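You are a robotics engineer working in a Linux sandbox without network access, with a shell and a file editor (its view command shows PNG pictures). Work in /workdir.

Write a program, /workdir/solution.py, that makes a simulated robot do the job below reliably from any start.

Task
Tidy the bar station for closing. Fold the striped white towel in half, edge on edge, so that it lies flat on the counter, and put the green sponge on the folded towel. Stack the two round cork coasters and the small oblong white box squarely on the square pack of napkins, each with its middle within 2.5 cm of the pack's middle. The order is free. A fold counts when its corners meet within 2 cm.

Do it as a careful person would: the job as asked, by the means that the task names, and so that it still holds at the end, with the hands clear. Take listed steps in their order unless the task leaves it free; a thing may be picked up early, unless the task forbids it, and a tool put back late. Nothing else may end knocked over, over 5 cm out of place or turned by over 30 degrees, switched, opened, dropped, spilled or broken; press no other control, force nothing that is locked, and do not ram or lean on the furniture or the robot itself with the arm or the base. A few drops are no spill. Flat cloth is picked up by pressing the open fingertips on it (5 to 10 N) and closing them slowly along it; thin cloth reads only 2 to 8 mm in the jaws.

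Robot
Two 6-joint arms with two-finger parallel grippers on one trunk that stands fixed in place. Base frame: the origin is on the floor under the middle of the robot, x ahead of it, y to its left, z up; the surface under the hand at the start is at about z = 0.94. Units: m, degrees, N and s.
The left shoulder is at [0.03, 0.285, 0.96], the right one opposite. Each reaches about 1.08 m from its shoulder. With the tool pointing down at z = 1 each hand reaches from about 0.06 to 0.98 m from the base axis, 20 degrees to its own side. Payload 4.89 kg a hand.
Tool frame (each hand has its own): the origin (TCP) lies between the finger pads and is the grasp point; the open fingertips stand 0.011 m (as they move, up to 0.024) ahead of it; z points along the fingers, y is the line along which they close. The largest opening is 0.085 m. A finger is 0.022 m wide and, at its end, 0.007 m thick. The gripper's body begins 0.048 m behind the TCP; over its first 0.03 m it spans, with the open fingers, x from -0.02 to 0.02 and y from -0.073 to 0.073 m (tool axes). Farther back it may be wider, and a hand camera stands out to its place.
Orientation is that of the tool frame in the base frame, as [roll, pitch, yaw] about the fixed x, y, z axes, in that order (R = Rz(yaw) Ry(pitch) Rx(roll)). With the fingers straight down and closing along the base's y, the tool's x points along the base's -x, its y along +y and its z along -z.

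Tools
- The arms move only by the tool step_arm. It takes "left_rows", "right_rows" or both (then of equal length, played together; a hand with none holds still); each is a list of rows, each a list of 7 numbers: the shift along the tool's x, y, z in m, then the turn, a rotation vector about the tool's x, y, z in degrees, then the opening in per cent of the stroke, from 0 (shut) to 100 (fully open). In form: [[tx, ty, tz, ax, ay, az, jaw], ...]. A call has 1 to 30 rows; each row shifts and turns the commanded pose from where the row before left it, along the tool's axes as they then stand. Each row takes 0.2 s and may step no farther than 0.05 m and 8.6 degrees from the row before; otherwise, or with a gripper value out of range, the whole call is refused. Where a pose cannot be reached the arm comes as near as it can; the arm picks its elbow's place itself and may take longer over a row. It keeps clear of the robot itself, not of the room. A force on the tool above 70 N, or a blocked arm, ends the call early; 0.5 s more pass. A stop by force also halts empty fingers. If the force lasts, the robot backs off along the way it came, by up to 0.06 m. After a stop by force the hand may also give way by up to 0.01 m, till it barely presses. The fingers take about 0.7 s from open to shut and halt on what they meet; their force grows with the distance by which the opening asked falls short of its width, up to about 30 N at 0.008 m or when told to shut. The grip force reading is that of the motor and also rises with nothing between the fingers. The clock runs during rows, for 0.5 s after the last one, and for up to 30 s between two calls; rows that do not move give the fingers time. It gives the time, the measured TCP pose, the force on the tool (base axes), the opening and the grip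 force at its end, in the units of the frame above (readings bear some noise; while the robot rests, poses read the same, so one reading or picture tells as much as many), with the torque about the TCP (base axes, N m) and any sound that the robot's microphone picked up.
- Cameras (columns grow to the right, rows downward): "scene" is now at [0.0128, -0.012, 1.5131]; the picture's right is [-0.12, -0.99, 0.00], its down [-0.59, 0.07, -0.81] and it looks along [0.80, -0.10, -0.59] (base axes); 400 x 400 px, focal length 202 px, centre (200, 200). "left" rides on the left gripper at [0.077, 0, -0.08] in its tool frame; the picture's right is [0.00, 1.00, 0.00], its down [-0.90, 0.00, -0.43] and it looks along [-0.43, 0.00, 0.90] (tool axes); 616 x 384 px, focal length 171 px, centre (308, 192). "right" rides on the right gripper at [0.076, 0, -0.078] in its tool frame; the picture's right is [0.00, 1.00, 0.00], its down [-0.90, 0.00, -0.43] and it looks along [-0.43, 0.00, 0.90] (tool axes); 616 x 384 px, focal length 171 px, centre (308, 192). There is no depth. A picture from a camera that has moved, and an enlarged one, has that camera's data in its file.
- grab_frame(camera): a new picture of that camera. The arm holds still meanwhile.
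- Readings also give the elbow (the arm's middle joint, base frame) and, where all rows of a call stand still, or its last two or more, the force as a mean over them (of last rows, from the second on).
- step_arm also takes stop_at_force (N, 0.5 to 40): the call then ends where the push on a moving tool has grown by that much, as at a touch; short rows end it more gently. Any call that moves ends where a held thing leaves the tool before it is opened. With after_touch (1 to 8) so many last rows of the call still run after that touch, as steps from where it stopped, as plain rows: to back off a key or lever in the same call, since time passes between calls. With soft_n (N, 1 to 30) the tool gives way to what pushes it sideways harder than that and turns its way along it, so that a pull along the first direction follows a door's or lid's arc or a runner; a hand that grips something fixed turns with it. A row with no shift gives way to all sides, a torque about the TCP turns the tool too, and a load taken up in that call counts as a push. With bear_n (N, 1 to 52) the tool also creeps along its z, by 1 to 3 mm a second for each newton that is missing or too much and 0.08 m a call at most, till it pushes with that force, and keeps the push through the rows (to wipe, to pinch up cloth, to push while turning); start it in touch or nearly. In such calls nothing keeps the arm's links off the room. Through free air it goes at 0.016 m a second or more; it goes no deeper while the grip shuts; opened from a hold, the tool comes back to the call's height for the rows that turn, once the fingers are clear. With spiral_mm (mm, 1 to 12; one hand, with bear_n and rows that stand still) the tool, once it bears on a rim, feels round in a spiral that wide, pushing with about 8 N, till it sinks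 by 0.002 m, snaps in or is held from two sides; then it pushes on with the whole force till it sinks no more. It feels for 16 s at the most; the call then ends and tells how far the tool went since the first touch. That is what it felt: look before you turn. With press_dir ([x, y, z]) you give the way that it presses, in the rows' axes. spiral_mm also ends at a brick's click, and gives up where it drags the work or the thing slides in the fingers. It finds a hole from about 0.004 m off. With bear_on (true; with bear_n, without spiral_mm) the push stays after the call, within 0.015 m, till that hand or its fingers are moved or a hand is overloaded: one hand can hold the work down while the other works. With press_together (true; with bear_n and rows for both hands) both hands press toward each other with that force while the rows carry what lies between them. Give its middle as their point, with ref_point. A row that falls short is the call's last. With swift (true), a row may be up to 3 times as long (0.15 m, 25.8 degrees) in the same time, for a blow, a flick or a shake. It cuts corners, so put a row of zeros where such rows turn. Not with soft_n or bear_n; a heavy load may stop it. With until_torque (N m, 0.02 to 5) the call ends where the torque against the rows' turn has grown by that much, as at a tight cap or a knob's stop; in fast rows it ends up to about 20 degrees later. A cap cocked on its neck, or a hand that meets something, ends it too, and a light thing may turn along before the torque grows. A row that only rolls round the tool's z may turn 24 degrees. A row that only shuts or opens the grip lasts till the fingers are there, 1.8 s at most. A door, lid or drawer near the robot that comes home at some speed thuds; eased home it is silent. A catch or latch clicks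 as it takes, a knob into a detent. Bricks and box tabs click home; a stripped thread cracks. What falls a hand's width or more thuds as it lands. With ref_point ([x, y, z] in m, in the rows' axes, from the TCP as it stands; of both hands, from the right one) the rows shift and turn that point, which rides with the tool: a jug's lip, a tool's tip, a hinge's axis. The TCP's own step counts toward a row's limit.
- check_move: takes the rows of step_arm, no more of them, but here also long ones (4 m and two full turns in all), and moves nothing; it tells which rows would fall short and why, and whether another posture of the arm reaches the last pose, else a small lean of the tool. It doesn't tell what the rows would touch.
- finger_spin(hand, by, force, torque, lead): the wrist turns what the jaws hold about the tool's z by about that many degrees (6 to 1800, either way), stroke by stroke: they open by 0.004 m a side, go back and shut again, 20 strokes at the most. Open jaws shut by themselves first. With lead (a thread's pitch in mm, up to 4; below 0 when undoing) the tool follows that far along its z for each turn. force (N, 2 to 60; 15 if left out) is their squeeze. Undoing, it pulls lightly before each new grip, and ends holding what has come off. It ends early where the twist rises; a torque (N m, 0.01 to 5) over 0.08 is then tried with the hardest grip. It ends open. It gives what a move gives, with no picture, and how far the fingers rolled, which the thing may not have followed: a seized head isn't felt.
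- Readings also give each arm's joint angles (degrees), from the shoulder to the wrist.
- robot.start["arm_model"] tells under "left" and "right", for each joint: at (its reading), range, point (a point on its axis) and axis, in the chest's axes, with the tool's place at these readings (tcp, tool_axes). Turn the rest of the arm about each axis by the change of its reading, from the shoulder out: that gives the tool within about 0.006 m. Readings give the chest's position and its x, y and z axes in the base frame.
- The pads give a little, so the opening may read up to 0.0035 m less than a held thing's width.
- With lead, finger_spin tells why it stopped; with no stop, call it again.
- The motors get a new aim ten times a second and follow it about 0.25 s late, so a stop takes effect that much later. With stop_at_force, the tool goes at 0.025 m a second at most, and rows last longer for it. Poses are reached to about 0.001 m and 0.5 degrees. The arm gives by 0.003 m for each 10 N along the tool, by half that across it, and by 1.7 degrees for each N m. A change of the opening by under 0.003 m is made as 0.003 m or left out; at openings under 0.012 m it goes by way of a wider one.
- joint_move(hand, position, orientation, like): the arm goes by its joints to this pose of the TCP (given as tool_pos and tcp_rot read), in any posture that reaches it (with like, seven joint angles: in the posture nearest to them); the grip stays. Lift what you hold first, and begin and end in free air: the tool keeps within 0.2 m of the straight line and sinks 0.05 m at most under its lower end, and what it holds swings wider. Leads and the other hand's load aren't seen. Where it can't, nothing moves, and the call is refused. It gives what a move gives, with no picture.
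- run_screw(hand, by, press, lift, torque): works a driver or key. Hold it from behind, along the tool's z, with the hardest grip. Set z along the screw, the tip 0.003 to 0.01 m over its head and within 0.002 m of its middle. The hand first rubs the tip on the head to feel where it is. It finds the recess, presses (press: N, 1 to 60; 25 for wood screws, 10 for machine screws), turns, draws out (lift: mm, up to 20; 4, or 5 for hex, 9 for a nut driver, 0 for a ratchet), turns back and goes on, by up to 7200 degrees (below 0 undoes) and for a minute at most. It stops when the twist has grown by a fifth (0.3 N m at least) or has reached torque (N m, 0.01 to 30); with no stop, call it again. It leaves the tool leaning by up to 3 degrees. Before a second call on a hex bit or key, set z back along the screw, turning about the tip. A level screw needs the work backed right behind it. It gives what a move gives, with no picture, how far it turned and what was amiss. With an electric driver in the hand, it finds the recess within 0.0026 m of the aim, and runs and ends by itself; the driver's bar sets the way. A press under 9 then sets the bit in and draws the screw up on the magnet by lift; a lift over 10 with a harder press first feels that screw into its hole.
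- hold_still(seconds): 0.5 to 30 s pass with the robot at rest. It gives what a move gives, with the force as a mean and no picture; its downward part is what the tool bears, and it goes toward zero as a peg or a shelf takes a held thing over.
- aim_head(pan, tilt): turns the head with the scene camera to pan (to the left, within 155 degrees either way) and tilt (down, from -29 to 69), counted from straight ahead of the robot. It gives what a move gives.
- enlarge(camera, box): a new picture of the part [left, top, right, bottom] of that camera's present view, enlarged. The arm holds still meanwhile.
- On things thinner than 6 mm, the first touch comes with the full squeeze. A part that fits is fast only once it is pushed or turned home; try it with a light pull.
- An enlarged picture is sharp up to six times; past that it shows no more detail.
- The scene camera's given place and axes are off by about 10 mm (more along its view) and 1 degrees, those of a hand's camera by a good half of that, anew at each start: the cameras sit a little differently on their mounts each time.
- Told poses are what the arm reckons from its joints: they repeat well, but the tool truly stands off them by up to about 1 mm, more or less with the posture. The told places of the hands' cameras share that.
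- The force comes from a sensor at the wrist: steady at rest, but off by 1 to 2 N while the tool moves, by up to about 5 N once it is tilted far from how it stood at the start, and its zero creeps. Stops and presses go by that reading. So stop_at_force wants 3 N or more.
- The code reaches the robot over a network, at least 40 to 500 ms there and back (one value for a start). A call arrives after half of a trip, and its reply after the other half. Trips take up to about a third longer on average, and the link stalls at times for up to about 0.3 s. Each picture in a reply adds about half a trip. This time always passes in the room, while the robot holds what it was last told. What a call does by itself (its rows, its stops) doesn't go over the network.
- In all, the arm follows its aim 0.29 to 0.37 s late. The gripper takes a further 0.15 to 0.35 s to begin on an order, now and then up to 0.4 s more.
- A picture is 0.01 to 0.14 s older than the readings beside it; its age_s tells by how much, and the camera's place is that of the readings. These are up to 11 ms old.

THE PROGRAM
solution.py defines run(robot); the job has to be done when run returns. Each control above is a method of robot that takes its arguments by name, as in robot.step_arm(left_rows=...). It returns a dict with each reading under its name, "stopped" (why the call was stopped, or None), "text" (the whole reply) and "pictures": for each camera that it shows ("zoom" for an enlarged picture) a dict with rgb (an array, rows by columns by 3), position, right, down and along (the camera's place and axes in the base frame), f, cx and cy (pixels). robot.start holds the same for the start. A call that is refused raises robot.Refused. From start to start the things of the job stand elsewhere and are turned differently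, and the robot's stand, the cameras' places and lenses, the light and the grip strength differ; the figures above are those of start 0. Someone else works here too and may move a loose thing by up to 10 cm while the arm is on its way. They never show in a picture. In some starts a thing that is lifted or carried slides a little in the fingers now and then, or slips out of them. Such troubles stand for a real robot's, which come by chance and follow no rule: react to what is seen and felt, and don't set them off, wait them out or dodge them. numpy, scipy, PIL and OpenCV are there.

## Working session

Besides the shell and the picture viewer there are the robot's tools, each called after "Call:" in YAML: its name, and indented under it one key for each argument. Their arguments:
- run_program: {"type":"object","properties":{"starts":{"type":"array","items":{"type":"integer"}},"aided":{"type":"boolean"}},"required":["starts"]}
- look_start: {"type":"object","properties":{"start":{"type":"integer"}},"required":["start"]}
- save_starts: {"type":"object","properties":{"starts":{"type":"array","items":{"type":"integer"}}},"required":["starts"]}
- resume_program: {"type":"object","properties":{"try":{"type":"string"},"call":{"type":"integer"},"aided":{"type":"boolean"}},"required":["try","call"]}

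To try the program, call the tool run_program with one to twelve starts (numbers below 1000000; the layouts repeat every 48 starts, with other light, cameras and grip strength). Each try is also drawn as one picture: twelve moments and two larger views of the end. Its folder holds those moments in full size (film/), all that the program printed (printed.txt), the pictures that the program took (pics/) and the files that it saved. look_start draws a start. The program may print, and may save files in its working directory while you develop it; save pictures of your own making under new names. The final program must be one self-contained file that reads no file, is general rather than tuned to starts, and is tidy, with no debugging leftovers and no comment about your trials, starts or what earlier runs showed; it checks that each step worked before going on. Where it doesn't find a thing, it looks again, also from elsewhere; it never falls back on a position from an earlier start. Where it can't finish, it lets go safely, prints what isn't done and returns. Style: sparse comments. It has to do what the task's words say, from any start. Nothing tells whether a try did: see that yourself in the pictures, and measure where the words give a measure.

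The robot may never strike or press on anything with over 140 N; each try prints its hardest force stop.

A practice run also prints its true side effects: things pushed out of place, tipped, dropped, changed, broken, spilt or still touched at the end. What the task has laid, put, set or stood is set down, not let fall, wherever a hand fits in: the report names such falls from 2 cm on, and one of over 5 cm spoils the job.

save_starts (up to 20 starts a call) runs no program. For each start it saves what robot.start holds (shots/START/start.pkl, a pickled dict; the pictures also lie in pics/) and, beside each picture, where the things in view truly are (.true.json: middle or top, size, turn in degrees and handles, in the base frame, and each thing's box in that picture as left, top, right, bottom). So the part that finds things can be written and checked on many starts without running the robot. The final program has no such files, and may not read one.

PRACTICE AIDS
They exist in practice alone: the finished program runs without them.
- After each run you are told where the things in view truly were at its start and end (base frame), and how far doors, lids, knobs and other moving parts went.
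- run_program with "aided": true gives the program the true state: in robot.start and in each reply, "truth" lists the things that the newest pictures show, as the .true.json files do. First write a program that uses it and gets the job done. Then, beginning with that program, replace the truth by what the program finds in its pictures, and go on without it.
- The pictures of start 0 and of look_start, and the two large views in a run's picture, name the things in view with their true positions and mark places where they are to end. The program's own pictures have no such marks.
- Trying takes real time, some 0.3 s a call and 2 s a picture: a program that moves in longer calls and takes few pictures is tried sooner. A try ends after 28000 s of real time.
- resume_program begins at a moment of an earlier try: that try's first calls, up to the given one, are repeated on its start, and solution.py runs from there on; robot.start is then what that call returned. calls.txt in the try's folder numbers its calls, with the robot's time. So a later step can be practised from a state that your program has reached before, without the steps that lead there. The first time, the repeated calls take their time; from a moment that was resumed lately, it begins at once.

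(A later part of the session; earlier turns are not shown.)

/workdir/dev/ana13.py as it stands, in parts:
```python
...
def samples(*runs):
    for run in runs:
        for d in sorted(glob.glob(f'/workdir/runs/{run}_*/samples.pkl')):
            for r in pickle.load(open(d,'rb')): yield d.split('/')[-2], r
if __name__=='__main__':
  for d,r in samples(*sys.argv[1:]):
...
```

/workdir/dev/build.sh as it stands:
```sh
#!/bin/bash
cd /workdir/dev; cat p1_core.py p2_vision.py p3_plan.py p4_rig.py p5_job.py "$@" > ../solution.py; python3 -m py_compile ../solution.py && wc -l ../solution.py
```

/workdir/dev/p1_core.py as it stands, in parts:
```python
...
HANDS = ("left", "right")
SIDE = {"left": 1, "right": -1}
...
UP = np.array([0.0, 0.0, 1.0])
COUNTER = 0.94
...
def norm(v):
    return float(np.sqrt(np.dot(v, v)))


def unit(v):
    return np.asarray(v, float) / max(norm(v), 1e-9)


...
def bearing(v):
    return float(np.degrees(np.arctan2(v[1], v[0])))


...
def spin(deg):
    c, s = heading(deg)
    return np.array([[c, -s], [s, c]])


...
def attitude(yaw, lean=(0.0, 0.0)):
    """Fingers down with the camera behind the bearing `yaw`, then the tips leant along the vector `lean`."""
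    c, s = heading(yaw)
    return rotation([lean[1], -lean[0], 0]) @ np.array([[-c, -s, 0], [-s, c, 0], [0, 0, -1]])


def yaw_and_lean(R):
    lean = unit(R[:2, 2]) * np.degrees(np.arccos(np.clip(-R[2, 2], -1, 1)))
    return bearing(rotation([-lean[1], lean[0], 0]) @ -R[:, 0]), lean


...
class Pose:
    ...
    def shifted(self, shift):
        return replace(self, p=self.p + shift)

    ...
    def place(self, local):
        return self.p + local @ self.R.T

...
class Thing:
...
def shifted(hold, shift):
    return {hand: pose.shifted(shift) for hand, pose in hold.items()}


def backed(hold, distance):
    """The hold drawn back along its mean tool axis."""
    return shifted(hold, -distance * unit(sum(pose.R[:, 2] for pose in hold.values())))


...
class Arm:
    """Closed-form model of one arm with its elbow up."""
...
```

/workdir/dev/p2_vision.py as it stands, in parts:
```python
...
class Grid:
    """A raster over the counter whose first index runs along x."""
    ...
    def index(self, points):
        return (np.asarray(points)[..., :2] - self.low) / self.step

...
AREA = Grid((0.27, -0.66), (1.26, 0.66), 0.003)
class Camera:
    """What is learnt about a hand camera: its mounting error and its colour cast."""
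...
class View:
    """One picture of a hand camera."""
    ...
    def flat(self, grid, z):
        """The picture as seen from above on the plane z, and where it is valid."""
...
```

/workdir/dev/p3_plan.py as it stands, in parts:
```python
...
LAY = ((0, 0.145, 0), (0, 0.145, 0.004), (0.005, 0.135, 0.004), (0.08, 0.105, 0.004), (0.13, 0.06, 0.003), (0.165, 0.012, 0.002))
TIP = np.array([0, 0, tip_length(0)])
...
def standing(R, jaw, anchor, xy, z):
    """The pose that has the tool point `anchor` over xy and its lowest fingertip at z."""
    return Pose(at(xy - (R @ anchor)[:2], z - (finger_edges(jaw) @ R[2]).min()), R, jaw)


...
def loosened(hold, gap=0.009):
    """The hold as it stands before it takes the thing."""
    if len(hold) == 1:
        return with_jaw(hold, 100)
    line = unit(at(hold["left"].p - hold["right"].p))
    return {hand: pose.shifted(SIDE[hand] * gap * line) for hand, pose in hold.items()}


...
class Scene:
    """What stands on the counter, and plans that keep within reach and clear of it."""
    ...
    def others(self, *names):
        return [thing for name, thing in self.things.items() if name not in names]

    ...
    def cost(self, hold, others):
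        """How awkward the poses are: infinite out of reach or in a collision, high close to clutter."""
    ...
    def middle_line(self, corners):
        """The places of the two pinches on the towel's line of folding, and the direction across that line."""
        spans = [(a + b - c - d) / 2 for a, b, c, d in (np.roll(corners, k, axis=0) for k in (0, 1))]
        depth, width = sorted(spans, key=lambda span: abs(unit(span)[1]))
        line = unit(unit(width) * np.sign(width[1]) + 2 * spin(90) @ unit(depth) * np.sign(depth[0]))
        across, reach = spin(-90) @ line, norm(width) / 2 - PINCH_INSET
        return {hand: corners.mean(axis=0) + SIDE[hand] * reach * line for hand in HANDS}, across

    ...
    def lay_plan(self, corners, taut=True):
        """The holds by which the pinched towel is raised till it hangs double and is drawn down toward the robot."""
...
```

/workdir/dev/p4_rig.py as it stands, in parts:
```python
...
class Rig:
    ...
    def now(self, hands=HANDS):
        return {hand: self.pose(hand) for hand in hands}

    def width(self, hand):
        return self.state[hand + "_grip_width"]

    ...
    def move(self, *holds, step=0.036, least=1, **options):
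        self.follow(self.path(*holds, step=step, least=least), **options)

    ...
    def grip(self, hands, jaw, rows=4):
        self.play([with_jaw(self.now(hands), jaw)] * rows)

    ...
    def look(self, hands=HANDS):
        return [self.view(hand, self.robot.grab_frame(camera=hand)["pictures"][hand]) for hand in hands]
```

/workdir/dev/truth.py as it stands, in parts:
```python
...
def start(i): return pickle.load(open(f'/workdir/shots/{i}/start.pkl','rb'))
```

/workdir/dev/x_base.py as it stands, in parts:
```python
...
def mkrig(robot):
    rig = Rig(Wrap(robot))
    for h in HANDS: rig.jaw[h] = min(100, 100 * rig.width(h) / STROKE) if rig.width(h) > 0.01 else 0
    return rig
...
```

Call:
run_program:
  starts: [346,300,299,24,273,106,228,48,73,231,51,92]
  aided: true

```text
start 346: the program ran to its end; ended at 149 s after 66 calls; force stops 0; side effects: none; picture: runs/092_start346/film.png
truly, at the start (base frame, m): bar towel middle [0.956, -0.131, 0.941], its own corners [[0.81, 0.026, 0.941], [0.808, -0.275, 0.941], [1.092, -0.283, 0.941], [1.094, 0.018, 0.943]], 100% lying open; mixing counter top [0.74, 0.7, 0.94], turned -90.0 degrees; coaster middle [0.843, 0.165, 0.943], turned -18.0 degrees; napkin pack middle [0.688, -0.043, 0.96], turned 73.0 degrees; coaster middle [1.015, 0.386, 0.943], turned -85.0 degrees; cocktail pick box middle [0.422, 0.024, 0.955], turned -90.0 degrees; sponge middle [0.672, -0.265, 0.956]; rinser plate middle [0.805, 0.388, 0.963], slid to -0.0 (shut 0.0, open 0.006)
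truly, at the end (base frame, m): bar towel middle [0.81, -0.003, 0.942], its own corners [[0.865, 0.156, 0.941], [0.875, -0.146, 0.941], [0.884, -0.154, 0.942], [0.883, 0.148, 0.943]], 53% lying open; coaster middle [0.659, 0.149, 0.943], turned -18.0 degrees; napkin pack middle [0.688, -0.043, 0.96], turned 73.0 degrees; coaster middle [1.015, 0.386, 0.943], turned -85.0 degrees; cocktail pick box middle [0.422, 0.024, 0.955], turned -90.0 degrees; sponge middle [0.672, -0.265, 0.956]; rinser plate middle [0.805, 0.388, 0.963], slid to -0.0 (shut 0.0, open 0.006)
truly, parts that move: rinser plate slides from 0 (shut) to 6 (open) mm: -0 at the start, -0 to -0 on the way, -0 at the end

start 300: the program ran to its end; ended at 81 s after 38 calls; force stops 0; side effects: none; picture: runs/092_start300/film.png
truly, at the start (base frame, m): bar towel middle [0.544, 0.281, 0.941], its own corners [[0.69, 0.123, 0.941], [0.692, 0.425, 0.941], [0.408, 0.433, 0.941], [0.406, 0.132, 0.943]], 100% lying open; coaster middle [0.553, -0.047, 0.943], turned 4.0 degrees; napkin pack middle [0.825, -0.102, 0.96], turned 29.0 degrees; coaster middle [0.456, -0.201, 0.943], turned 144.0 degrees; cocktail pick box middle [0.833, 0.063, 0.955], turned 90.0 degrees; sponge middle [0.993, 0.404, 0.956]; rinser plate middle [0.695, -0.238, 0.963], slid to -0.0 (shut 0.0, open 0.006); ice block middle [0.64, -0.458, 1.01], turned 85.0 degrees; small shaker tin middle [0.775, -0.475, 1.183], turned 90.0 degrees; shaker tin middle [0.775, -0.475, 1.05], turned 90.0 degrees; cutting board middle [0.579, -0.534, 0.96], turned 92.0 degrees
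truly, at the end (base frame, m): bar towel middle [0.503, 0.281, 0.942], its own corners [[0.573, 0.124, 0.943], [0.578, 0.426, 0.943], [0.57, 0.43, 0.941], [0.564, 0.129, 0.941]], 51% lying open; coaster middle [0.553, -0.047, 0.943], turned 4.0 degrees; napkin pack middle [0.825, -0.102, 0.96], turned 29.0 degrees; coaster middle [0.456, -0.201, 0.943], turned 144.0 degrees; cocktail pick box middle [0.833, 0.063, 0.955], turned 90.0 degrees; sponge middle [0.993, 0.404, 0.956]
truly, parts that move: rinser plate slides from 0 (shut) to 6 (open) mm: -0 at the start, -0 to -0 on the way, -0 at the end

start 299: the program ran to its end; ended at 89 s after 38 calls; force stops 0; side effects: none; picture: runs/092_start299/film.png
truly, at the start (base frame, m): bar towel middle [0.594, 0.231, 0.941], its own corners [[0.74, 0.073, 0.941], [0.742, 0.375, 0.941], [0.458, 0.383, 0.941], [0.456, 0.082, 0.943]], 100% lying open; mixing counter top [0.81, -0.6, 0.94], turned 90.0 degrees; coaster middle [0.571, -0.101, 0.943], turned -53.0 degrees; napkin pack middle [0.706, -0.007, 0.96], turned -169.0 degrees; coaster middle [0.53, -0.259, 0.943], turned 136.0 degrees; cocktail pick box middle [1.053, 0.183, 0.955], turned 90.0 degrees; sponge middle [0.857, 0.233, 0.956]; rinser plate middle [0.745, -0.288, 0.963], slid to -0.0 (shut 0.0, open 0.006)
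truly, at the end (base frame, m): bar towel middle [0.554, 0.234, 0.943], its own corners [[0.616, 0.074, 0.943], [0.632, 0.376, 0.943], [0.628, 0.38, 0.941], [0.61, 0.078, 0.941]], 51% lying open; coaster middle [0.571, -0.101, 0.943], turned -53.0 degrees; napkin pack middle [0.706, -0.007, 0.96], turned -169.0 degrees; coaster middle [0.53, -0.259, 0.943], turned 136.0 degrees; cocktail pick box middle [1.053, 0.183, 0.955], turned 90.0 degrees; sponge middle [0.857, 0.233, 0.956]
truly, parts that move: rinser plate slides from 0 (shut) to 6 (open) mm: -0 at the start, -0 to -0 on the way, -0 at the end

start 24: the program ran to its end; ended at 126 s after 60 calls; force stops 0; side effects: none; picture: runs/092_start24/film.png
truly, at the start (base frame, m): bar towel middle [0.956, -0.131, 0.941], its own corners [[0.81, 0.027, 0.941], [0.808, -0.275, 0.941], [1.092, -0.283, 0.941], [1.094, 0.018, 0.943]], 100% lying open; mixing counter top [0.74, 0.7, 0.94], turned -90.0 degrees; coaster middle [1.018, 0.148, 0.943], turned -144.0 degrees; napkin pack middle [0.73, 0.235, 0.96], turned -23.0 degrees; coaster middle [1.014, 0.371, 0.943], turned 100.0 degrees; cocktail pick box middle [0.435, 0.051, 0.955], turned -90.0 degrees; sponge middle [0.689, -0.13, 0.956]; rinser plate middle [0.805, 0.388, 0.963], slid to -0.0 (shut 0.0, open 0.006); small shaker tin middle [0.725, 0.625, 1.183], turned -90.0 degrees; shaker tin middle [0.725, 0.625, 1.05], turned -90.0 degrees
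truly, at the end (base frame, m): bar towel middle [0.791, -0.067, 0.942], its own corners [[0.865, 0.085, 0.941], [0.854, -0.216, 0.941], [0.856, -0.217, 0.943], [0.862, 0.084, 0.945]], 53% lying open; coaster middle [1.018, 0.148, 0.943], turned -144.0 degrees; napkin pack middle [0.73, 0.235, 0.96], turned -23.0 degrees; coaster middle [1.014, 0.371, 0.943], turned 100.0 degrees; cocktail pick box middle [0.435, 0.051, 0.955], turned -90.0 degrees; sponge middle [0.601, -0.06, 0.956]; rinser plate middle [0.805, 0.388, 0.963], slid to -0.0 (shut 0.0, open 0.006)
truly, parts that move: rinser plate slides from 0 (shut) to 6 (open) mm: -0 at the start, -0 to -0 on the way, -0 at the end

start 273: the program ran to its end; ended at 78 s after 38 calls; force stops 0; side effects: none; picture: runs/092_start273/film.png
truly, at the start (base frame, m): bar towel middle [0.594, 0.181, 0.941], its own corners [[0.74, 0.023, 0.941], [0.742, 0.325, 0.941], [0.458, 0.333, 0.941], [0.456, 0.032, 0.943]], 100% lying open; coaster middle [0.724, -0.037, 0.943], turned 93.0 degrees; napkin pack middle [0.751, -0.168, 0.96], turned 177.0 degrees; coaster middle [0.562, -0.345, 0.943], turned -102.0 degrees; cocktail pick box middle [0.921, -0.104, 0.955], turned 90.0 degrees; sponge middle [1.081, 0.215, 0.956]; rinser plate middle [0.745, -0.338, 0.963], slid to -0.0 (shut 0.0, open 0.006); ice block middle [0.69, -0.558, 1.01], turned 85.0 degrees
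truly, at the end (base frame, m): bar towel middle [0.553, 0.181, 0.942], its own corners [[0.622, 0.025, 0.943], [0.626, 0.327, 0.943], [0.619, 0.33, 0.941], [0.615, 0.029, 0.941]], 50% lying open; coaster middle [0.724, -0.037, 0.943], turned 93.0 degrees; napkin pack middle [0.751, -0.168, 0.96], turned 177.0 degrees; coaster middle [0.562, -0.345, 0.943], turned -102.0 degrees; cocktail pick box middle [0.921, -0.104, 0.955], turned 90.0 degrees; sponge middle [1.081, 0.215, 0.956]
truly, parts that move: rinser plate slides from 0 (shut) to 6 (open) mm: -0 at the start, -0 to -0 on the way, -0 at the end

start 106: the program ran to its end; ended at 136 s after 66 calls; force stops 0; side effects: none; picture: runs/092_start106/film.png
truly, at the start (base frame, m): bar towel middle [0.956, -0.131, 0.941], its own corners [[0.81, 0.026, 0.941], [0.808, -0.275, 0.941], [1.092, -0.283, 0.941], [1.094, 0.018, 0.943]], 100% lying open; mixing counter top [0.74, 0.7, 0.94], turned -90.0 degrees; coaster middle [0.843, 0.165, 0.943], turned -18.0 degrees; napkin pack middle [0.688, -0.043, 0.96], turned 73.0 degrees; coaster middle [1.015, 0.386, 0.943], turned -85.0 degrees; cocktail pick box middle [0.422, 0.024, 0.955], turned -90.0 degrees; sponge middle [0.672, -0.265, 0.956]
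truly, at the end (base frame, m): bar towel middle [0.845, 0.01, 0.943], its own corners [[0.896, 0.171, 0.941], [0.913, -0.131, 0.941], [0.918, -0.141, 0.942], [0.919, 0.16, 0.943]], 52% lying open; coaster middle [0.659, 0.15, 0.943], turned -18.0 degrees; napkin pack middle [0.688, -0.043, 0.96], turned 73.0 degrees; coaster middle [1.015, 0.386, 0.943], turned -85.0 degrees; cocktail pick box middle [0.422, 0.024, 0.955], turned -90.0 degrees; sponge middle [0.672, -0.265, 0.956]; rinser plate middle [0.805, 0.388, 0.963], slid to -0.0 (shut 0.0, open 0.006)
truly, parts that move: rinser plate slides from 0 (shut) to 6 (open) mm: -0 at the start, -0 to -0 on the way, -0 at the end

start 228: the program ran to its end; ended at 88 s after 38 calls; force stops 0; side effects: none; picture: runs/092_start228/film.png
truly, at the start (base frame, m): bar towel middle [0.544, 0.231, 0.941], its own corners [[0.69, 0.073, 0.941], [0.692, 0.375, 0.941], [0.408, 0.383, 0.941], [0.406, 0.082, 0.943]], 100% lying open; mixing counter top [0.76, -0.6, 0.94], turned 90.0 degrees; coaster middle [0.554, -0.171, 0.943], turned 112.0 degrees; napkin pack middle [0.902, -0.09, 0.96], turned 157.0 degrees; coaster middle [0.439, -0.34, 0.943], turned -177.0 degrees; cocktail pick box middle [0.881, 0.103, 0.955], turned 90.0 degrees; sponge middle [0.956, 0.255, 0.956]; rinser plate middle [0.695, -0.288, 0.963], slid to -0.0 (shut 0.0, open 0.006); ice block middle [0.64, -0.508, 1.01], turned 85.0 degrees; small shaker tin middle [0.775, -0.525, 1.183], turned 90.0 degrees; shaker tin middle [0.775, -0.525, 1.05], turned 90.0 degrees; cutting board middle [0.579, -0.584, 0.96], turned 92.0 degrees
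truly, at the end (base frame, m): bar towel middle [0.504, 0.235, 0.942], its own corners [[0.578, 0.081, 0.942], [0.575, 0.383, 0.943], [0.572, 0.381, 0.941], [0.565, 0.08, 0.941]], 52% lying open; coaster middle [0.554, -0.171, 0.943], turned 112.0 degrees; napkin pack middle [0.902, -0.09, 0.96], turned 157.0 degrees; coaster middle [0.439, -0.34, 0.943], turned -177.0 degrees; cocktail pick box middle [0.881, 0.103, 0.955], turned 90.0 degrees; sponge middle [0.956, 0.255, 0.956]
truly, parts that move: rinser plate slides from 0 (shut) to 6 (open) mm: -0 at the start, -0 to -0 on the way, -0 at the end

start 48: the program ran to its end; ended at 106 s after 50 calls; force stops 0; side effects: none; picture: runs/092_start48/film.png
truly, at the start (base frame, m): bar towel middle [0.956, -0.131, 0.941], its own corners [[0.81, 0.027, 0.941], [0.808, -0.275, 0.941], [1.092, -0.283, 0.941], [1.094, 0.018, 0.943]], 100% lying open; mixing counter top [0.74, 0.7, 0.94], turned -90.0 degrees; coaster middle [1.065, 0.153, 0.943], turned 76.0 degrees; napkin pack middle [0.558, 0.174, 0.96], turned -180.0 degrees; coaster middle [1.055, 0.328, 0.943], turned -45.0 degrees; cocktail pick box middle [0.57, 0.008, 0.955], turned -90.0 degrees; sponge middle [0.449, -0.214, 0.956]
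truly, at the end (base frame, m): bar towel middle [0.794, -0.068, 0.942], its own corners [[0.875, 0.082, 0.941], [0.855, -0.219, 0.941], [0.86, -0.218, 0.943], [0.865, 0.083, 0.945]], 53% lying open; coaster middle [1.065, 0.153, 0.943], turned 76.0 degrees; napkin pack middle [0.558, 0.174, 0.96], turned -180.0 degrees; coaster middle [1.055, 0.328, 0.943], turned -45.0 degrees; cocktail pick box middle [0.57, 0.008, 0.955], turned -90.0 degrees; sponge middle [0.449, -0.214, 0.956]; rinser plate middle [0.805, 0.388, 0.963], slid to -0.0 (shut 0.0, open 0.006)
truly, parts that move: rinser plate slides from 0 (shut) to 6 (open) mm: -0 at the start, -0 to -0 on the way, -0 at the end

start 73: the program ran to its end; ended at 151 s after 60 calls; force stops 0; side effects: none; picture: runs/092_start73/film.png
truly, at the start (base frame, m): bar towel middle [0.956, -0.131, 0.941], its own corners [[0.81, 0.027, 0.941], [0.808, -0.275, 0.941], [1.092, -0.283, 0.941], [1.094, 0.018, 0.943]], 100% lying open; mixing counter top [0.74, 0.7, 0.94], turned -90.0 degrees; coaster middle [1.063, 0.113, 0.943], turned 19.0 degrees; napkin pack middle [0.822, 0.092, 0.96], turned 65.0 degrees; coaster middle [0.969, 0.262, 0.943], turned 137.0 degrees; cocktail pick box middle [0.421, 0.054, 0.955], turned -90.0 degrees; sponge middle [0.693, 0.049, 0.956]; small shaker tin middle [0.725, 0.625, 1.183], turned -90.0 degrees; rinser plate middle [0.805, 0.388, 0.963], slid to -0.0 (shut 0.0, open 0.006)
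truly, at the end (base frame, m): bar towel middle [0.76, -0.128, 0.942], its own corners [[0.831, 0.026, 0.941], [0.824, -0.276, 0.941], [0.827, -0.278, 0.943], [0.83, 0.023, 0.945]], 52% lying open; coaster middle [1.063, 0.113, 0.943], turned 19.0 degrees; napkin pack middle [0.822, 0.092, 0.96], turned 65.0 degrees; coaster middle [0.969, 0.262, 0.943], turned 137.0 degrees; cocktail pick box middle [0.421, 0.054, 0.955], turned -90.0 degrees; sponge middle [0.69, 0.119, 0.956]; rinser plate middle [0.805, 0.388, 0.963], slid to -0.0 (shut 0.0, open 0.006)
truly, parts that move: rinser plate slides from 0 (shut) to 6 (open) mm: -0 at the start, -0 to -0 on the way, -0 at the end

start 231: the program ran to its end; ended at 107 s after 50 calls; force stops 0; side effects: none; picture: runs/092_start231/film.png
truly, at the start (base frame, m): bar towel middle [0.956, -0.131, 0.941], its own corners [[0.81, 0.026, 0.941], [0.808, -0.275, 0.941], [1.092, -0.283, 0.941], [1.094, 0.018, 0.943]], 100% lying open; mixing counter top [0.74, 0.7, 0.94], turned -90.0 degrees; coaster middle [0.901, 0.165, 0.943], turned 3.0 degrees; napkin pack middle [0.718, 0.151, 0.96], turned -111.0 degrees; coaster middle [1.06, 0.327, 0.943], turned 112.0 degrees; cocktail pick box middle [0.424, 0.021, 0.955], turned -90.0 degrees; sponge middle [0.56, 0.006, 0.956]; rinser plate middle [0.805, 0.388, 0.963], slid to -0.0 (shut 0.0, open 0.006); small shaker tin middle [0.725, 0.625, 1.183], turned -90.0 degrees; shaker tin middle [0.725, 0.625, 1.05], turned -90.0 degrees
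truly, at the end (base frame, m): bar towel middle [0.781, -0.098, 0.942], its own corners [[0.848, 0.058, 0.941], [0.846, -0.244, 0.941], [0.849, -0.25, 0.943], [0.854, 0.052, 0.943]], 54% lying open; coaster middle [0.901, 0.165, 0.943], turned 3.0 degrees; napkin pack middle [0.718, 0.151, 0.96], turned -111.0 degrees; coaster middle [1.06, 0.327, 0.943], turned 112.0 degrees; cocktail pick box middle [0.424, 0.021, 0.955], turned -90.0 degrees; sponge middle [0.56, 0.006, 0.956]; rinser plate middle [0.805, 0.388, 0.963], slid to -0.0 (shut 0.0, open 0.006)
truly, parts that move: rinser plate slides from 0 (shut) to 6 (open) mm: -0 at the start, -0 to -0 on the way, -0 at the end

start 51: the program ran to its end; ended at 84 s after 38 calls; force stops 0; side effects: none; picture: runs/092_start51/film.png
truly, at the start (base frame, m): bar towel middle [0.544, 0.131, 0.941], its own corners [[0.69, -0.027, 0.941], [0.692, 0.275, 0.941], [0.408, 0.283, 0.941], [0.406, -0.018, 0.943]], 100% lying open; mixing counter top [0.76, -0.7, 0.94], turned 90.0 degrees; coaster middle [0.594, -0.196, 0.943], turned -92.0 degrees; napkin pack middle [0.731, -0.099, 0.96], turned 138.0 degrees; coaster middle [0.542, -0.389, 0.943], turned 117.0 degrees; cocktail pick box middle [1.012, -0.031, 0.955], turned 90.0 degrees; sponge middle [0.78, 0.108, 0.956]; rinser plate middle [0.695, -0.388, 0.963], slid to -0.0 (shut 0.0, open 0.006); ice block middle [0.64, -0.608, 1.01], turned 85.0 degrees
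truly, at the end (base frame, m): bar towel middle [0.504, 0.13, 0.942], its own corners [[0.572, -0.028, 0.943], [0.579, 0.274, 0.943], [0.573, 0.277, 0.941], [0.564, -0.023, 0.941]], 51% lying open; coaster middle [0.594, -0.196, 0.943], turned -92.0 degrees; napkin pack middle [0.731, -0.099, 0.96], turned 138.0 degrees; coaster middle [0.542, -0.389, 0.943], turned 117.0 degrees; cocktail pick box middle [1.012, -0.031, 0.955], turned 90.0 degrees; sponge middle [0.78, 0.108, 0.956]
truly, parts that move: rinser plate slides from 0 (shut) to 6 (open) mm: -0 at the start, -0 to -0 on the way, -0 at the end

start 92: the program ran to its end; ended at 108 s after 50 calls; force stops 0; side effects: none; picture: runs/092_start92/film.png
truly, at the start (base frame, m): bar towel middle [0.956, -0.131, 0.941], its own corners [[0.81, 0.027, 0.941], [0.808, -0.275, 0.941], [1.092, -0.283, 0.941], [1.094, 0.018, 0.943]], 100% lying open; mixing counter top [0.74, 0.7, 0.94], turned -90.0 degrees; coaster middle [0.975, 0.198, 0.943], turned 74.0 degrees; napkin pack middle [0.597, 0.015, 0.96], turned 163.0 degrees; coaster middle [1.018, 0.36, 0.943], turned 104.0 degrees; cocktail pick box middle [0.446, 0.021, 0.955], turned -90.0 degrees; sponge middle [0.648, -0.21, 0.956]; rinser plate middle [0.805, 0.388, 0.963], slid to -0.0 (shut 0.0, open 0.006)
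truly, at the end (base frame, m): bar towel middle [0.788, -0.071, 0.942], its own corners [[0.859, 0.082, 0.941], [0.849, -0.22, 0.941], [0.855, -0.221, 0.943], [0.861, 0.08, 0.945]], 53% lying open; coaster middle [0.975, 0.198, 0.943], turned 74.0 degrees; napkin pack middle [0.597, 0.015, 0.96], turned 163.0 degrees; coaster middle [1.018, 0.36, 0.943], turned 104.0 degrees; cocktail pick box middle [0.446, 0.021, 0.955], turned -90.0 degrees; sponge middle [0.648, -0.21, 0.956]; rinser plate middle [0.805, 0.388, 0.963], slid to -0.0 (shut 0.0, open 0.006)
truly, parts that move: rinser plate slides from 0 (shut) to 6 (open) mm: -0 at the start, -0 to -0 on the way, -0 at the end
```

```bash
cd /workdir/dev; python3 ana13.py 092
```

```text
092_start106  drag1 lean [10, 5] yaw [-92, 88] aim [-9 -1  3 -2] pinched [-15   3   2   3] w [2.  2.8] final [ 23 -10  26   5 -10  11]
092_start228  drag0 lean [0, 0] yaw [-92, 88] aim [-4  0 10 -1] pinched [-4  2 10  1] w [2.3 6.3] final [ 3  2  4 13  1 13]
092_start231  drag1 lean [0, 0] yaw [-91, 89] aim [-8 -3 -2 -3] pinched [-1 -5  2 -4] w [2.7 2. ] final [ 6 -6  9  3 -6  7]
092_start24   drag1 lean [0, 0] yaw [-92, 88] aim [-8 -2  1 -1] pinched [-8 -1  3  0] w [2.3 1.9] final [-3 -1  5  2 -1  3]
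092_start273  drag0 lean [0, 0] yaw [-91, 89] aim [-6 -2  4 -3] pinched [-2 -1  5 -2] w [2.4 2.7] final [ 7 -3  8  7 -4  8]
092_start299  drag0 lean [0, 0] yaw [-92, 88] aim [-6  0  7 -1] pinched [-2 -1  6 -2] w [2.8 2.8] final [ 4 -4  6  6 -4  7]
092_start300  drag0 lean [0, 0] yaw [-91, 89] aim [-6 -2  4 -3] pinched [-2 -3  5 -4] w [2.9 2.9] final [ 8 -4  9  9 -5 10]
092_start346  drag1 lean [10, 5] yaw [-92, 88] aim [-5 -2  3 -2] pinched [-3 -4  2 -4] w [1.9 2.4] final [18 -7 20  9 -8 12]
092_start48   drag1 lean [0, 0] yaw [-91, 89] aim [-8 -4 -2 -3] pinched [-14   2   4   2] w [6.8 2. ] final [-10   1  11   5   1   5]
092_start51   drag0 lean [0, 0] yaw [-91, 89] aim [-6 -1  4 -2] pinched [-3 -2  7 -2] w [2.9 2.9] final [ 6 -3  7  8 -5 10]
092_start73   drag1 lean [0, 0] yaw [-91, 89] aim [-10  -1  -1  -2] pinched [-7 -2  3 -1] w [2.7 2. ] final [-1 -3  5  3 -2  4]
092_start92   drag1 lean [0, 0] yaw [-92, 88] aim [-3 -3  5 -3] pinched [-5 -2  1 -2] w [3.1 2.3] final [ 2 -2  5  6 -1  6]
```

```bash
cd /workdir/dev; cat > ana14.py <<'EOF'
from ana13 import *
from PIL import Image
def mk(v):
    c=Camera(); c.error=v['error']; c.tint=v['tint']
    w=View.__new__(View); w.camera=c; w.rgb=v['rgb'].astype('f4'); w.told=v['told']; w.focal=v['focal']; w.centre=v['centre']; w.clear=v['clear']; return w
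if __name__=='__main__':
    S=[(d,r) for d,r in samples(*{a.split('_')[0] for a in sys.argv[1:]}) if d in sys.argv[1:] and 'after' in r]
    tiles=[]
    for d,r in S:
        c=r['true2'][0][:,:2].mean(0)-(0.06,0); g=Grid(c-(0.13,0.19),c+(0.13,0.19),0.0006); row=[]
        for v in r['after']:
            im=np.clip(mk(v).flat(g,COUNTER+0.003)[0],0,255).astype('u1').copy()
            for k in r['true2'][0]: cv2.circle(im,tuple(np.rint(g.index(k)[::-1]).astype(int).tolist()),3,(255,0,0),1)
            row.append(im[:430,:630][::-1,::-1])
        tiles.append(np.hstack(row))
    Image.fromarray(np.vstack(tiles)).save('/tmp/after.png')
EOF
python3 ana14.py 092_start106 092_start346 086_start106; cat ../runs/092_start346/calls.txt | tail -22 | tr '\n' ';'
```

```text
45 93.0 s grab_frame;46 93.2 s grab_frame;47 96.1 s step_arm;48 98.2 s step_arm;49 100.3 s step_arm;50 101.8 s step_arm;51 120.4 s step_arm;52 122.2 s step_arm;53 122.4 s grab_frame;54 122.6 s grab_frame;55 125.6 s step_arm;56 126.9 s step_arm;57 131.1 s step_arm;58 134.2 s step_arm;59 135.9 s step_arm;60 138.3 s step_arm;61 141.2 s step_arm;62 144.6 s step_arm;63 147.1 s step_arm;64 147.2 s grab_frame;65 147.5 s grab_frame;66 148.6 s step_arm;
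```

View /tmp/after.png

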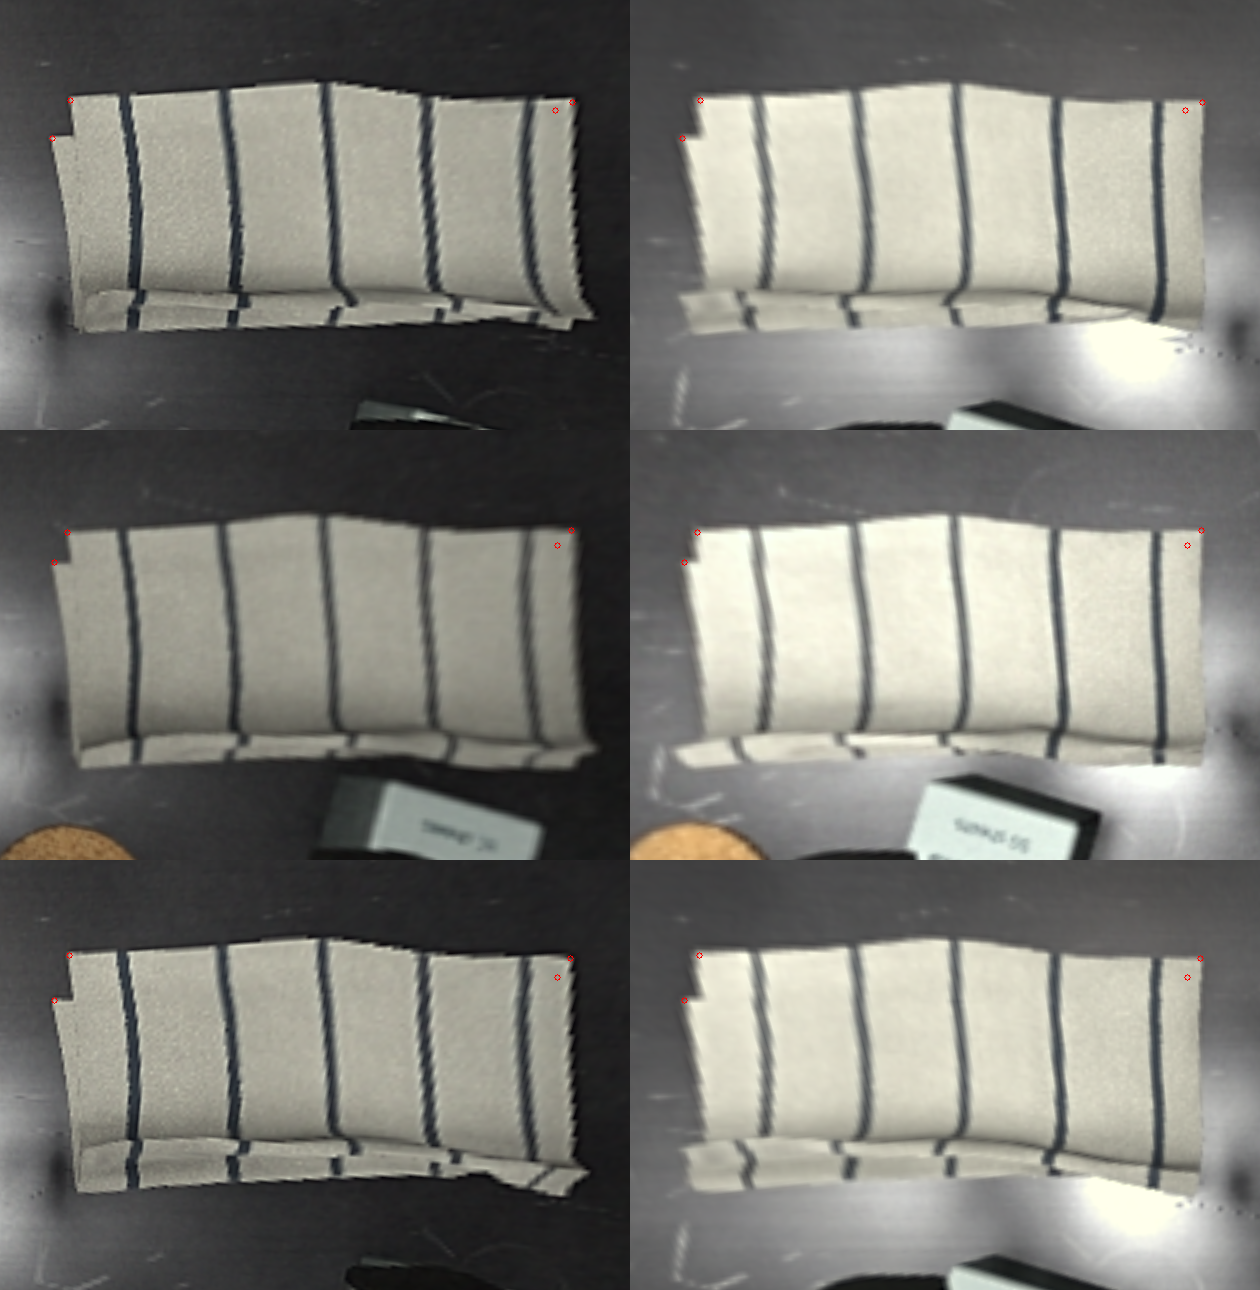

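```bash
cd /workdir/dev; cat > ana15.py <<'EOF'
from ana13 import *
S0=start(0); arms={h:Arm(S0,h) for h in HANDS}
def mkscene(r):
    things={k:Thing(t['kind'],t['xy'],t['yaw'],t['foot'],t['size']) for k,t in r['things'].items()}
    return Scene(arms,things,np.pad(np.zeros(np.subtract(AREA.xy.shape[:2],2),bool),1,constant_values=True))
if __name__=='__main__':
  for d,r in samples(*sys.argv[1:]):
    sc=mkscene(r); way=sc.lay_plan(r['seen0']); places,across=sc.middle_line(r['seen0'])
    p=way[0]['left']; print(d,'lean',round(norm(yaw_and_lean(p.R)[1])),'ahead',round((p.place(TIP)[:2]-places['left'])@across,3),'mid',r['seen0'].mean(0).round(3), 'end',way[-1]['left'].place(TIP).round(3))
    if d.endswith(('106','346')):
        line=spin(90)@across
        for lean in (12,17,22,29,36):
            out=[]
            for ahead in (0.1,0.07,0.05,0.035,0.02,0):
                w=[{hand: standing(attitude(bearing(across) - SIDE[hand] * 90, lean * across), 0, TIP, xy + (ahead - draw) * across + SIDE[hand] * pull * line, COUNTER + height) for hand, xy in places.items()} for draw, height, pull in LAY]
                out.append('/'.join(f"{sc.cost(w[k],sc.others('towel')):.1f}" for k in (0,-1)))
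            print('   ',lean,out)
EOF
python3 ana15.py 086 092
```

```text
086_start106 lean 29 ahead 0.07 mid [0.897 0.012] end [0.806 0.143 0.954]
    12 ['inf/0.1', 'inf/0.1', 'inf/0.1', 'inf/0.2', 'inf/0.2', 'inf/0.8']
    17 ['inf/0.1', 'inf/0.1', 'inf/0.1', 'inf/0.2', '0.5/0.4', '0.3/1.4']
    22 ['inf/0.1', 'inf/0.1', '0.6/0.1', '0.3/0.5', '0.2/1.0', '0.2/2.3']
    29 ['inf/0.1', '0.3/0.1', '0.2/0.3', '0.2/inf', '0.1/2.0', '0.1/3.5']
    36 ['0.3/0.2', '0.2/0.4', '0.1/0.7', '0.1/inf', '0.1/2.3', '0.1/3.7']
086_start203 lean 12 ahead 0.07 mid [0.598 0.228] end [0.507 0.359 0.953]
086_start231 lean 22 ahead 0.07 mid [ 0.826 -0.083] end [0.733 0.048 0.954]
086_start24 lean 22 ahead 0.07 mid [ 0.836 -0.068] end [0.744 0.062 0.954]
086_start299 lean 12 ahead 0.07 mid [0.599 0.228] end [0.507 0.36  0.953]
086_start300 lean 22 ahead 0.07 mid [0.549 0.279] end [0.457 0.409 0.954]
086_start346 lean 29 ahead 0.07 mid [0.895 0.011] end [0.804 0.143 0.954]
    12 ['inf/0.1', 'inf/0.1', 'inf/0.1', 'inf/0.2', 'inf/0.2', 'inf/0.8']
    17 ['inf/0.1', 'inf/0.1', 'inf/0.1', 'inf/0.2', '0.5/0.5', '0.2/1.5']
    22 ['inf/0.1', 'inf/0.1', '0.6/0.1', '0.3/0.5', '0.2/1.1', '0.2/2.3']
    29 ['inf/0.1', '0.3/0.1', '0.2/0.3', '0.2/inf', '0.1/1.9', '0.1/3.5']
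    36 ['0.3/0.2', '0.2/0.4', '0.1/0.6', '0.1/inf', '0.1/2.1', '0.1/3.9']
086_start48 lean 22 ahead 0.07 mid [ 0.825 -0.087] end [0.733 0.044 0.954]
086_start7 lean 22 ahead 0.07 mid [0.548 0.178] end [0.456 0.309 0.954]
086_start73 lean 22 ahead 0.07 mid [ 0.804 -0.125] end [0.712 0.006 0.954]
086_start82 lean 22 ahead 0.07 mid [ 0.813 -0.117] end [0.722 0.016 0.954]
086_start92 lean 22 ahead 0.07 mid [ 0.833 -0.068] end [0.742 0.064 0.954]
092_start106 lean 29 ahead 0.07 mid [0.896 0.012] end [0.805 0.144 0.954]
    12 ['inf/0.1', 'inf/0.1', 'inf/0.1', 'inf/0.2', 'inf/0.2', 'inf/0.9']
    17 ['inf/0.1', 'inf/0.1', 'inf/0.1', 'inf/0.2', '0.5/0.5', '0.3/1.6']
    22 ['inf/0.1', 'inf/0.1', '0.6/0.1', '0.3/0.5', '0.2/1.1', '0.2/2.4']
    29 ['inf/0.1', '0.3/0.1', '0.2/0.3', '0.2/inf', '0.1/inf', '0.1/3.5']
    36 ['0.3/0.2', '0.2/0.4', '0.1/0.7', '0.1/inf', '0.1/2.3', '0.1/3.7']
092_start228 lean 22 ahead 0.07 mid [0.548 0.229] end [0.456 0.361 0.954]
092_start231 lean 22 ahead 0.07 mid [ 0.826 -0.093] end [0.733 0.038 0.954]
092_start24 lean 22 ahead 0.07 mid [ 0.836 -0.069] end [0.745 0.061 0.954]
092_start273 lean 12 ahead 0.07 mid [0.6   0.179] end [0.507 0.31  0.953]
092_start299 lean 12 ahead 0.07 mid [0.599 0.228] end [0.507 0.36  0.953]
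092_start300 lean 22 ahead 0.07 mid [0.55  0.279] end [0.457 0.409 0.954]
092_start346 lean 29 ahead 0.07 mid [0.894 0.   ] end [0.802 0.133 0.954]
    12 ['inf/0.1', 'inf/0.1', 'inf/0.1', 'inf/0.1', 'inf/0.2', 'inf/0.7']
    17 ['inf/0.1', 'inf/0.1', 'inf/0.1', 'inf/0.2', '0.5/0.5', '0.2/1.4']
    22 ['inf/0.1', 'inf/0.1', '0.5/0.1', '0.3/0.5', '0.2/1.0', '0.2/2.3']
    29 ['inf/0.1', '0.3/0.1', '0.2/0.3', '0.2/0.9', '0.1/1.7', '0.1/3.7']
    36 ['0.3/0.2', '0.2/0.2', '0.1/0.6', '0.1/1.1', '0.1/2.0', '0.1/3.7']
092_start48 lean 22 ahead 0.07 mid [ 0.835 -0.067] end [0.743 0.065 0.954]
092_start51 lean 22 ahead 0.07 mid [0.549 0.13 ] end [0.457 0.259 0.954]
092_start73 lean 22 ahead 0.07 mid [ 0.804 -0.127] end [0.713 0.005 0.954]
092_start92 lean 22 ahead 0.07 mid [ 0.833 -0.069] end [0.742 0.064 0.954]
```

```bash
cd /workdir/dev; cat > x22.py <<'EOF'

def run(robot):
    rig = mkrig(robot)
    for h in HANDS: rig.jaw[h] = 0
    start = rig.now(); tips = {h: p.place(TIP) for h, p in start.items()}
    line = unit((tips['left'] - tips['right'])[:2]); across = spin(-90) @ line
    for h in HANDS: print(h, yaw_and_lean(start[h].R), tips[h], rig.state[h + '_force'], rig.width(h))
    def rep(tag):
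        T = [t for t in rig.state['truth'] if t['name'] == 'bar towel'][0]; K = np.array(T['own_corners']); out = []
        for h in HANDS:
            tip = tips[h]
            i = sorted(range(4), key=lambda k: -SIDE[h] * K[k][:2] @ line)[:2]
            out.append(h[0] + ' ' + ' '.join(f"c{k}({(K[k]-tip)[:2] @ across*100:+.1f},{-SIDE[h]*(K[k]-tip)[:2] @ line*100:+.1f},{(K[k][2]-COUNTER)*100:.1f})" for k in sorted(i)) + f" d{norm(K[i[0]]-K[i[1]])*100:.1f} w{rig.width(h)*1000:.1f} F{np.array(rig.state[h+'_force'])}")
        print(tag, ' '.join(out), T['top_z'], (rig.state['stopped'] or '')[:60])
    rig.look(); rep('down')
    rig.grip(HANDS, 30); rig.look(); rep('open')
    rig.move(backed(rig.now(), 0.045), step=0.015); rig.look(); rep('back')
    rig.grip(HANDS, 0); ends = shifted(start, -0.007 * UP)
    for hold in (ends, loosened(ends, -0.055)):
        rig.move(shifted(hold, 0.035 * UP), hold, step=0.012); rig.look(); rep('pat')
        rig.move(shifted(hold, 0.035 * UP), step=0.012); rep('up')
EOF
./build.sh x_base.py x22.py
```

```text
1559 ../solution.py
```

Call:
resume_program:
  try: "092_start346"
  call: 57
  aided: true

```text
start 346: the program ran to its end; ended at 149 s after 17 calls; force stops 0; side effects: none; picture: runs/093_start346/film.png
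truly, at the start (base frame, m): bar towel middle [0.956, -0.131, 0.941], its own corners [[0.81, 0.026, 0.941], [0.808, -0.275, 0.941], [1.092, -0.283, 0.941], [1.094, 0.018, 0.943]], 100% lying open; mixing counter top [0.74, 0.7, 0.94], turned -90.0 degrees; coaster middle [0.843, 0.165, 0.943], turned -18.0 degrees; napkin pack middle [0.688, -0.043, 0.96], turned 73.0 degrees; coaster middle [1.015, 0.386, 0.943], turned -85.0 degrees; cocktail pick box middle [0.422, 0.024, 0.955], turned -90.0 degrees; sponge middle [0.672, -0.265, 0.956]; rinser plate middle [0.805, 0.388, 0.963], slid to -0.0 (shut 0.0, open 0.006)
truly, at the end (base frame, m): bar towel middle [0.808, -0.002, 0.942], its own corners [[0.86, 0.159, 0.941], [0.876, -0.143, 0.941], [0.885, -0.151, 0.942], [0.878, 0.15, 0.943]], 53% lying open; coaster middle [0.659, 0.149, 0.943], turned -18.0 degrees; napkin pack middle [0.688, -0.043, 0.96], turned 73.0 degrees; coaster middle [1.015, 0.386, 0.943], turned -85.0 degrees; cocktail pick box middle [0.422, 0.024, 0.955], turned -90.0 degrees; sponge middle [0.672, -0.265, 0.956]; rinser plate middle [0.805, 0.388, 0.963], slid to -0.0 (shut 0.0, open 0.006)
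truly, parts that move: rinser plate slides from 0 (shut) to 6 (open) mm: -0 at the start, -0 to -0 on the way, -0 at the end
left (-91.7, array([22.19 , -0.659])) [0.768 0.134 0.953] [-1.3, -7.3, 0.5] 0.0019
right (88.38047138521732, array([22.094, -0.522])) [ 0.759 -0.127  0.953] [-0.1, 8.0, 0.1] 0.0024
down l c0(+10.2,-2.8,0.1) c3(+12.1,-2.0,0.3) d2.0 w1.9 F[-1.3 -7.3  0.5] r c1(+11.4,-1.3,0.1) c2(+12.1,-2.0,0.2) d1.1 w2.4 F[-0.1  8.   0.1] 0.967 
open l c0(+10.0,-2.4,0.1) c3(+11.9,-1.7,0.3) d2.1 w25.3 F[-0.9 -0.6  0.5] r c1(+11.6,-1.7,0.1) c2(+12.5,-2.4,0.2) d1.1 w25.3 F[-0.2 -0.1  0.2] 0.966 
back l c0(+10.0,-2.4,0.1) c3(+11.9,-1.7,0.3) d2.1 w25.3 F[-1.4 -0.9 -0.3] r c1(+11.6,-1.7,0.1) c2(+12.5,-2.4,0.2) d1.1 w25.3 F[-0.4  0.1 -0.2] 0.967 
pat l c0(+9.1,-2.8,0.1) c3(+11.1,-1.9,0.3) d2.1 w0.0 F[-1.3 -0.4  2.2] r c1(+11.6,-1.3,0.1) c2(+12.4,-2.0,0.2) d1.1 w0.0 F[-0.6  0.5  0.6] 0.96 
up l c0(+9.2,-2.8,0.1) c3(+11.1,-1.9,0.3) d2.0 w0.0 F[-1.1 -0.6 -0.3] r c1(+11.6,-1.3,0.1) c2(+12.5,-2.0,0.2) d1.2 w0.0 F[-0.2  0.5 -0.4] 0.961 
pat l c0(+9.1,-2.8,0.1) c3(+10.9,-1.9,0.3) d1.9 w0.0 F[-1.1 -0.6  0.3] r c1(+11.7,-1.3,0.1) c2(+12.6,-2.0,0.2) d1.2 w0.0 F[-0.6  0.2  4. ] 0.96 
up l c0(+9.1,-2.8,0.1) c3(+11.0,-1.9,0.3) d2.0 w0.0 F[-1.2 -0.3  0.2] r c1(+11.7,-1.3,0.1) c2(+12.6,-2.0,0.2) d1.2 w0.0 F[-0.7  0.9  0. ] 0.96
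```

```bash
cd /workdir/dev; cat > tile.py <<'EOF'
import sys,glob
from PIL import Image
F=[f for f in sorted(glob.glob(f'/workdir/runs/{sys.argv[1]}*/pics/*.png')) if '/000_' not in f and 'scene' not in f]
box=(188,130,428,330) if len(sys.argv)<3 else tuple(map(int,sys.argv[2].split(',')))
w,h=box[2]-box[0],box[3]-box[1]; k=1.6; W,H=int(w*k),int(h*k); n=len(F); cols=4
im=Image.new('RGB',(W*cols,H*((n+cols-1)//cols)))
for i,f in enumerate(F): im.paste(Image.open(f).convert('RGB').crop(box).resize((W,H),Image.BICUBIC).point(lambda v:255*(v/255)**0.7),((i%cols)*W,(i//cols)*H))
im.save('/tmp/tile.png'); print([f.split('/')[-1] for f in F])
EOF
python3 tile.py 093
```

```text
['073_left.png', '074_right.png', '077_left.png', '078_right.png', '080_left.png', '081_right.png', '084_left.png', '086_right.png', '089_left.png', '090_right.png']
```

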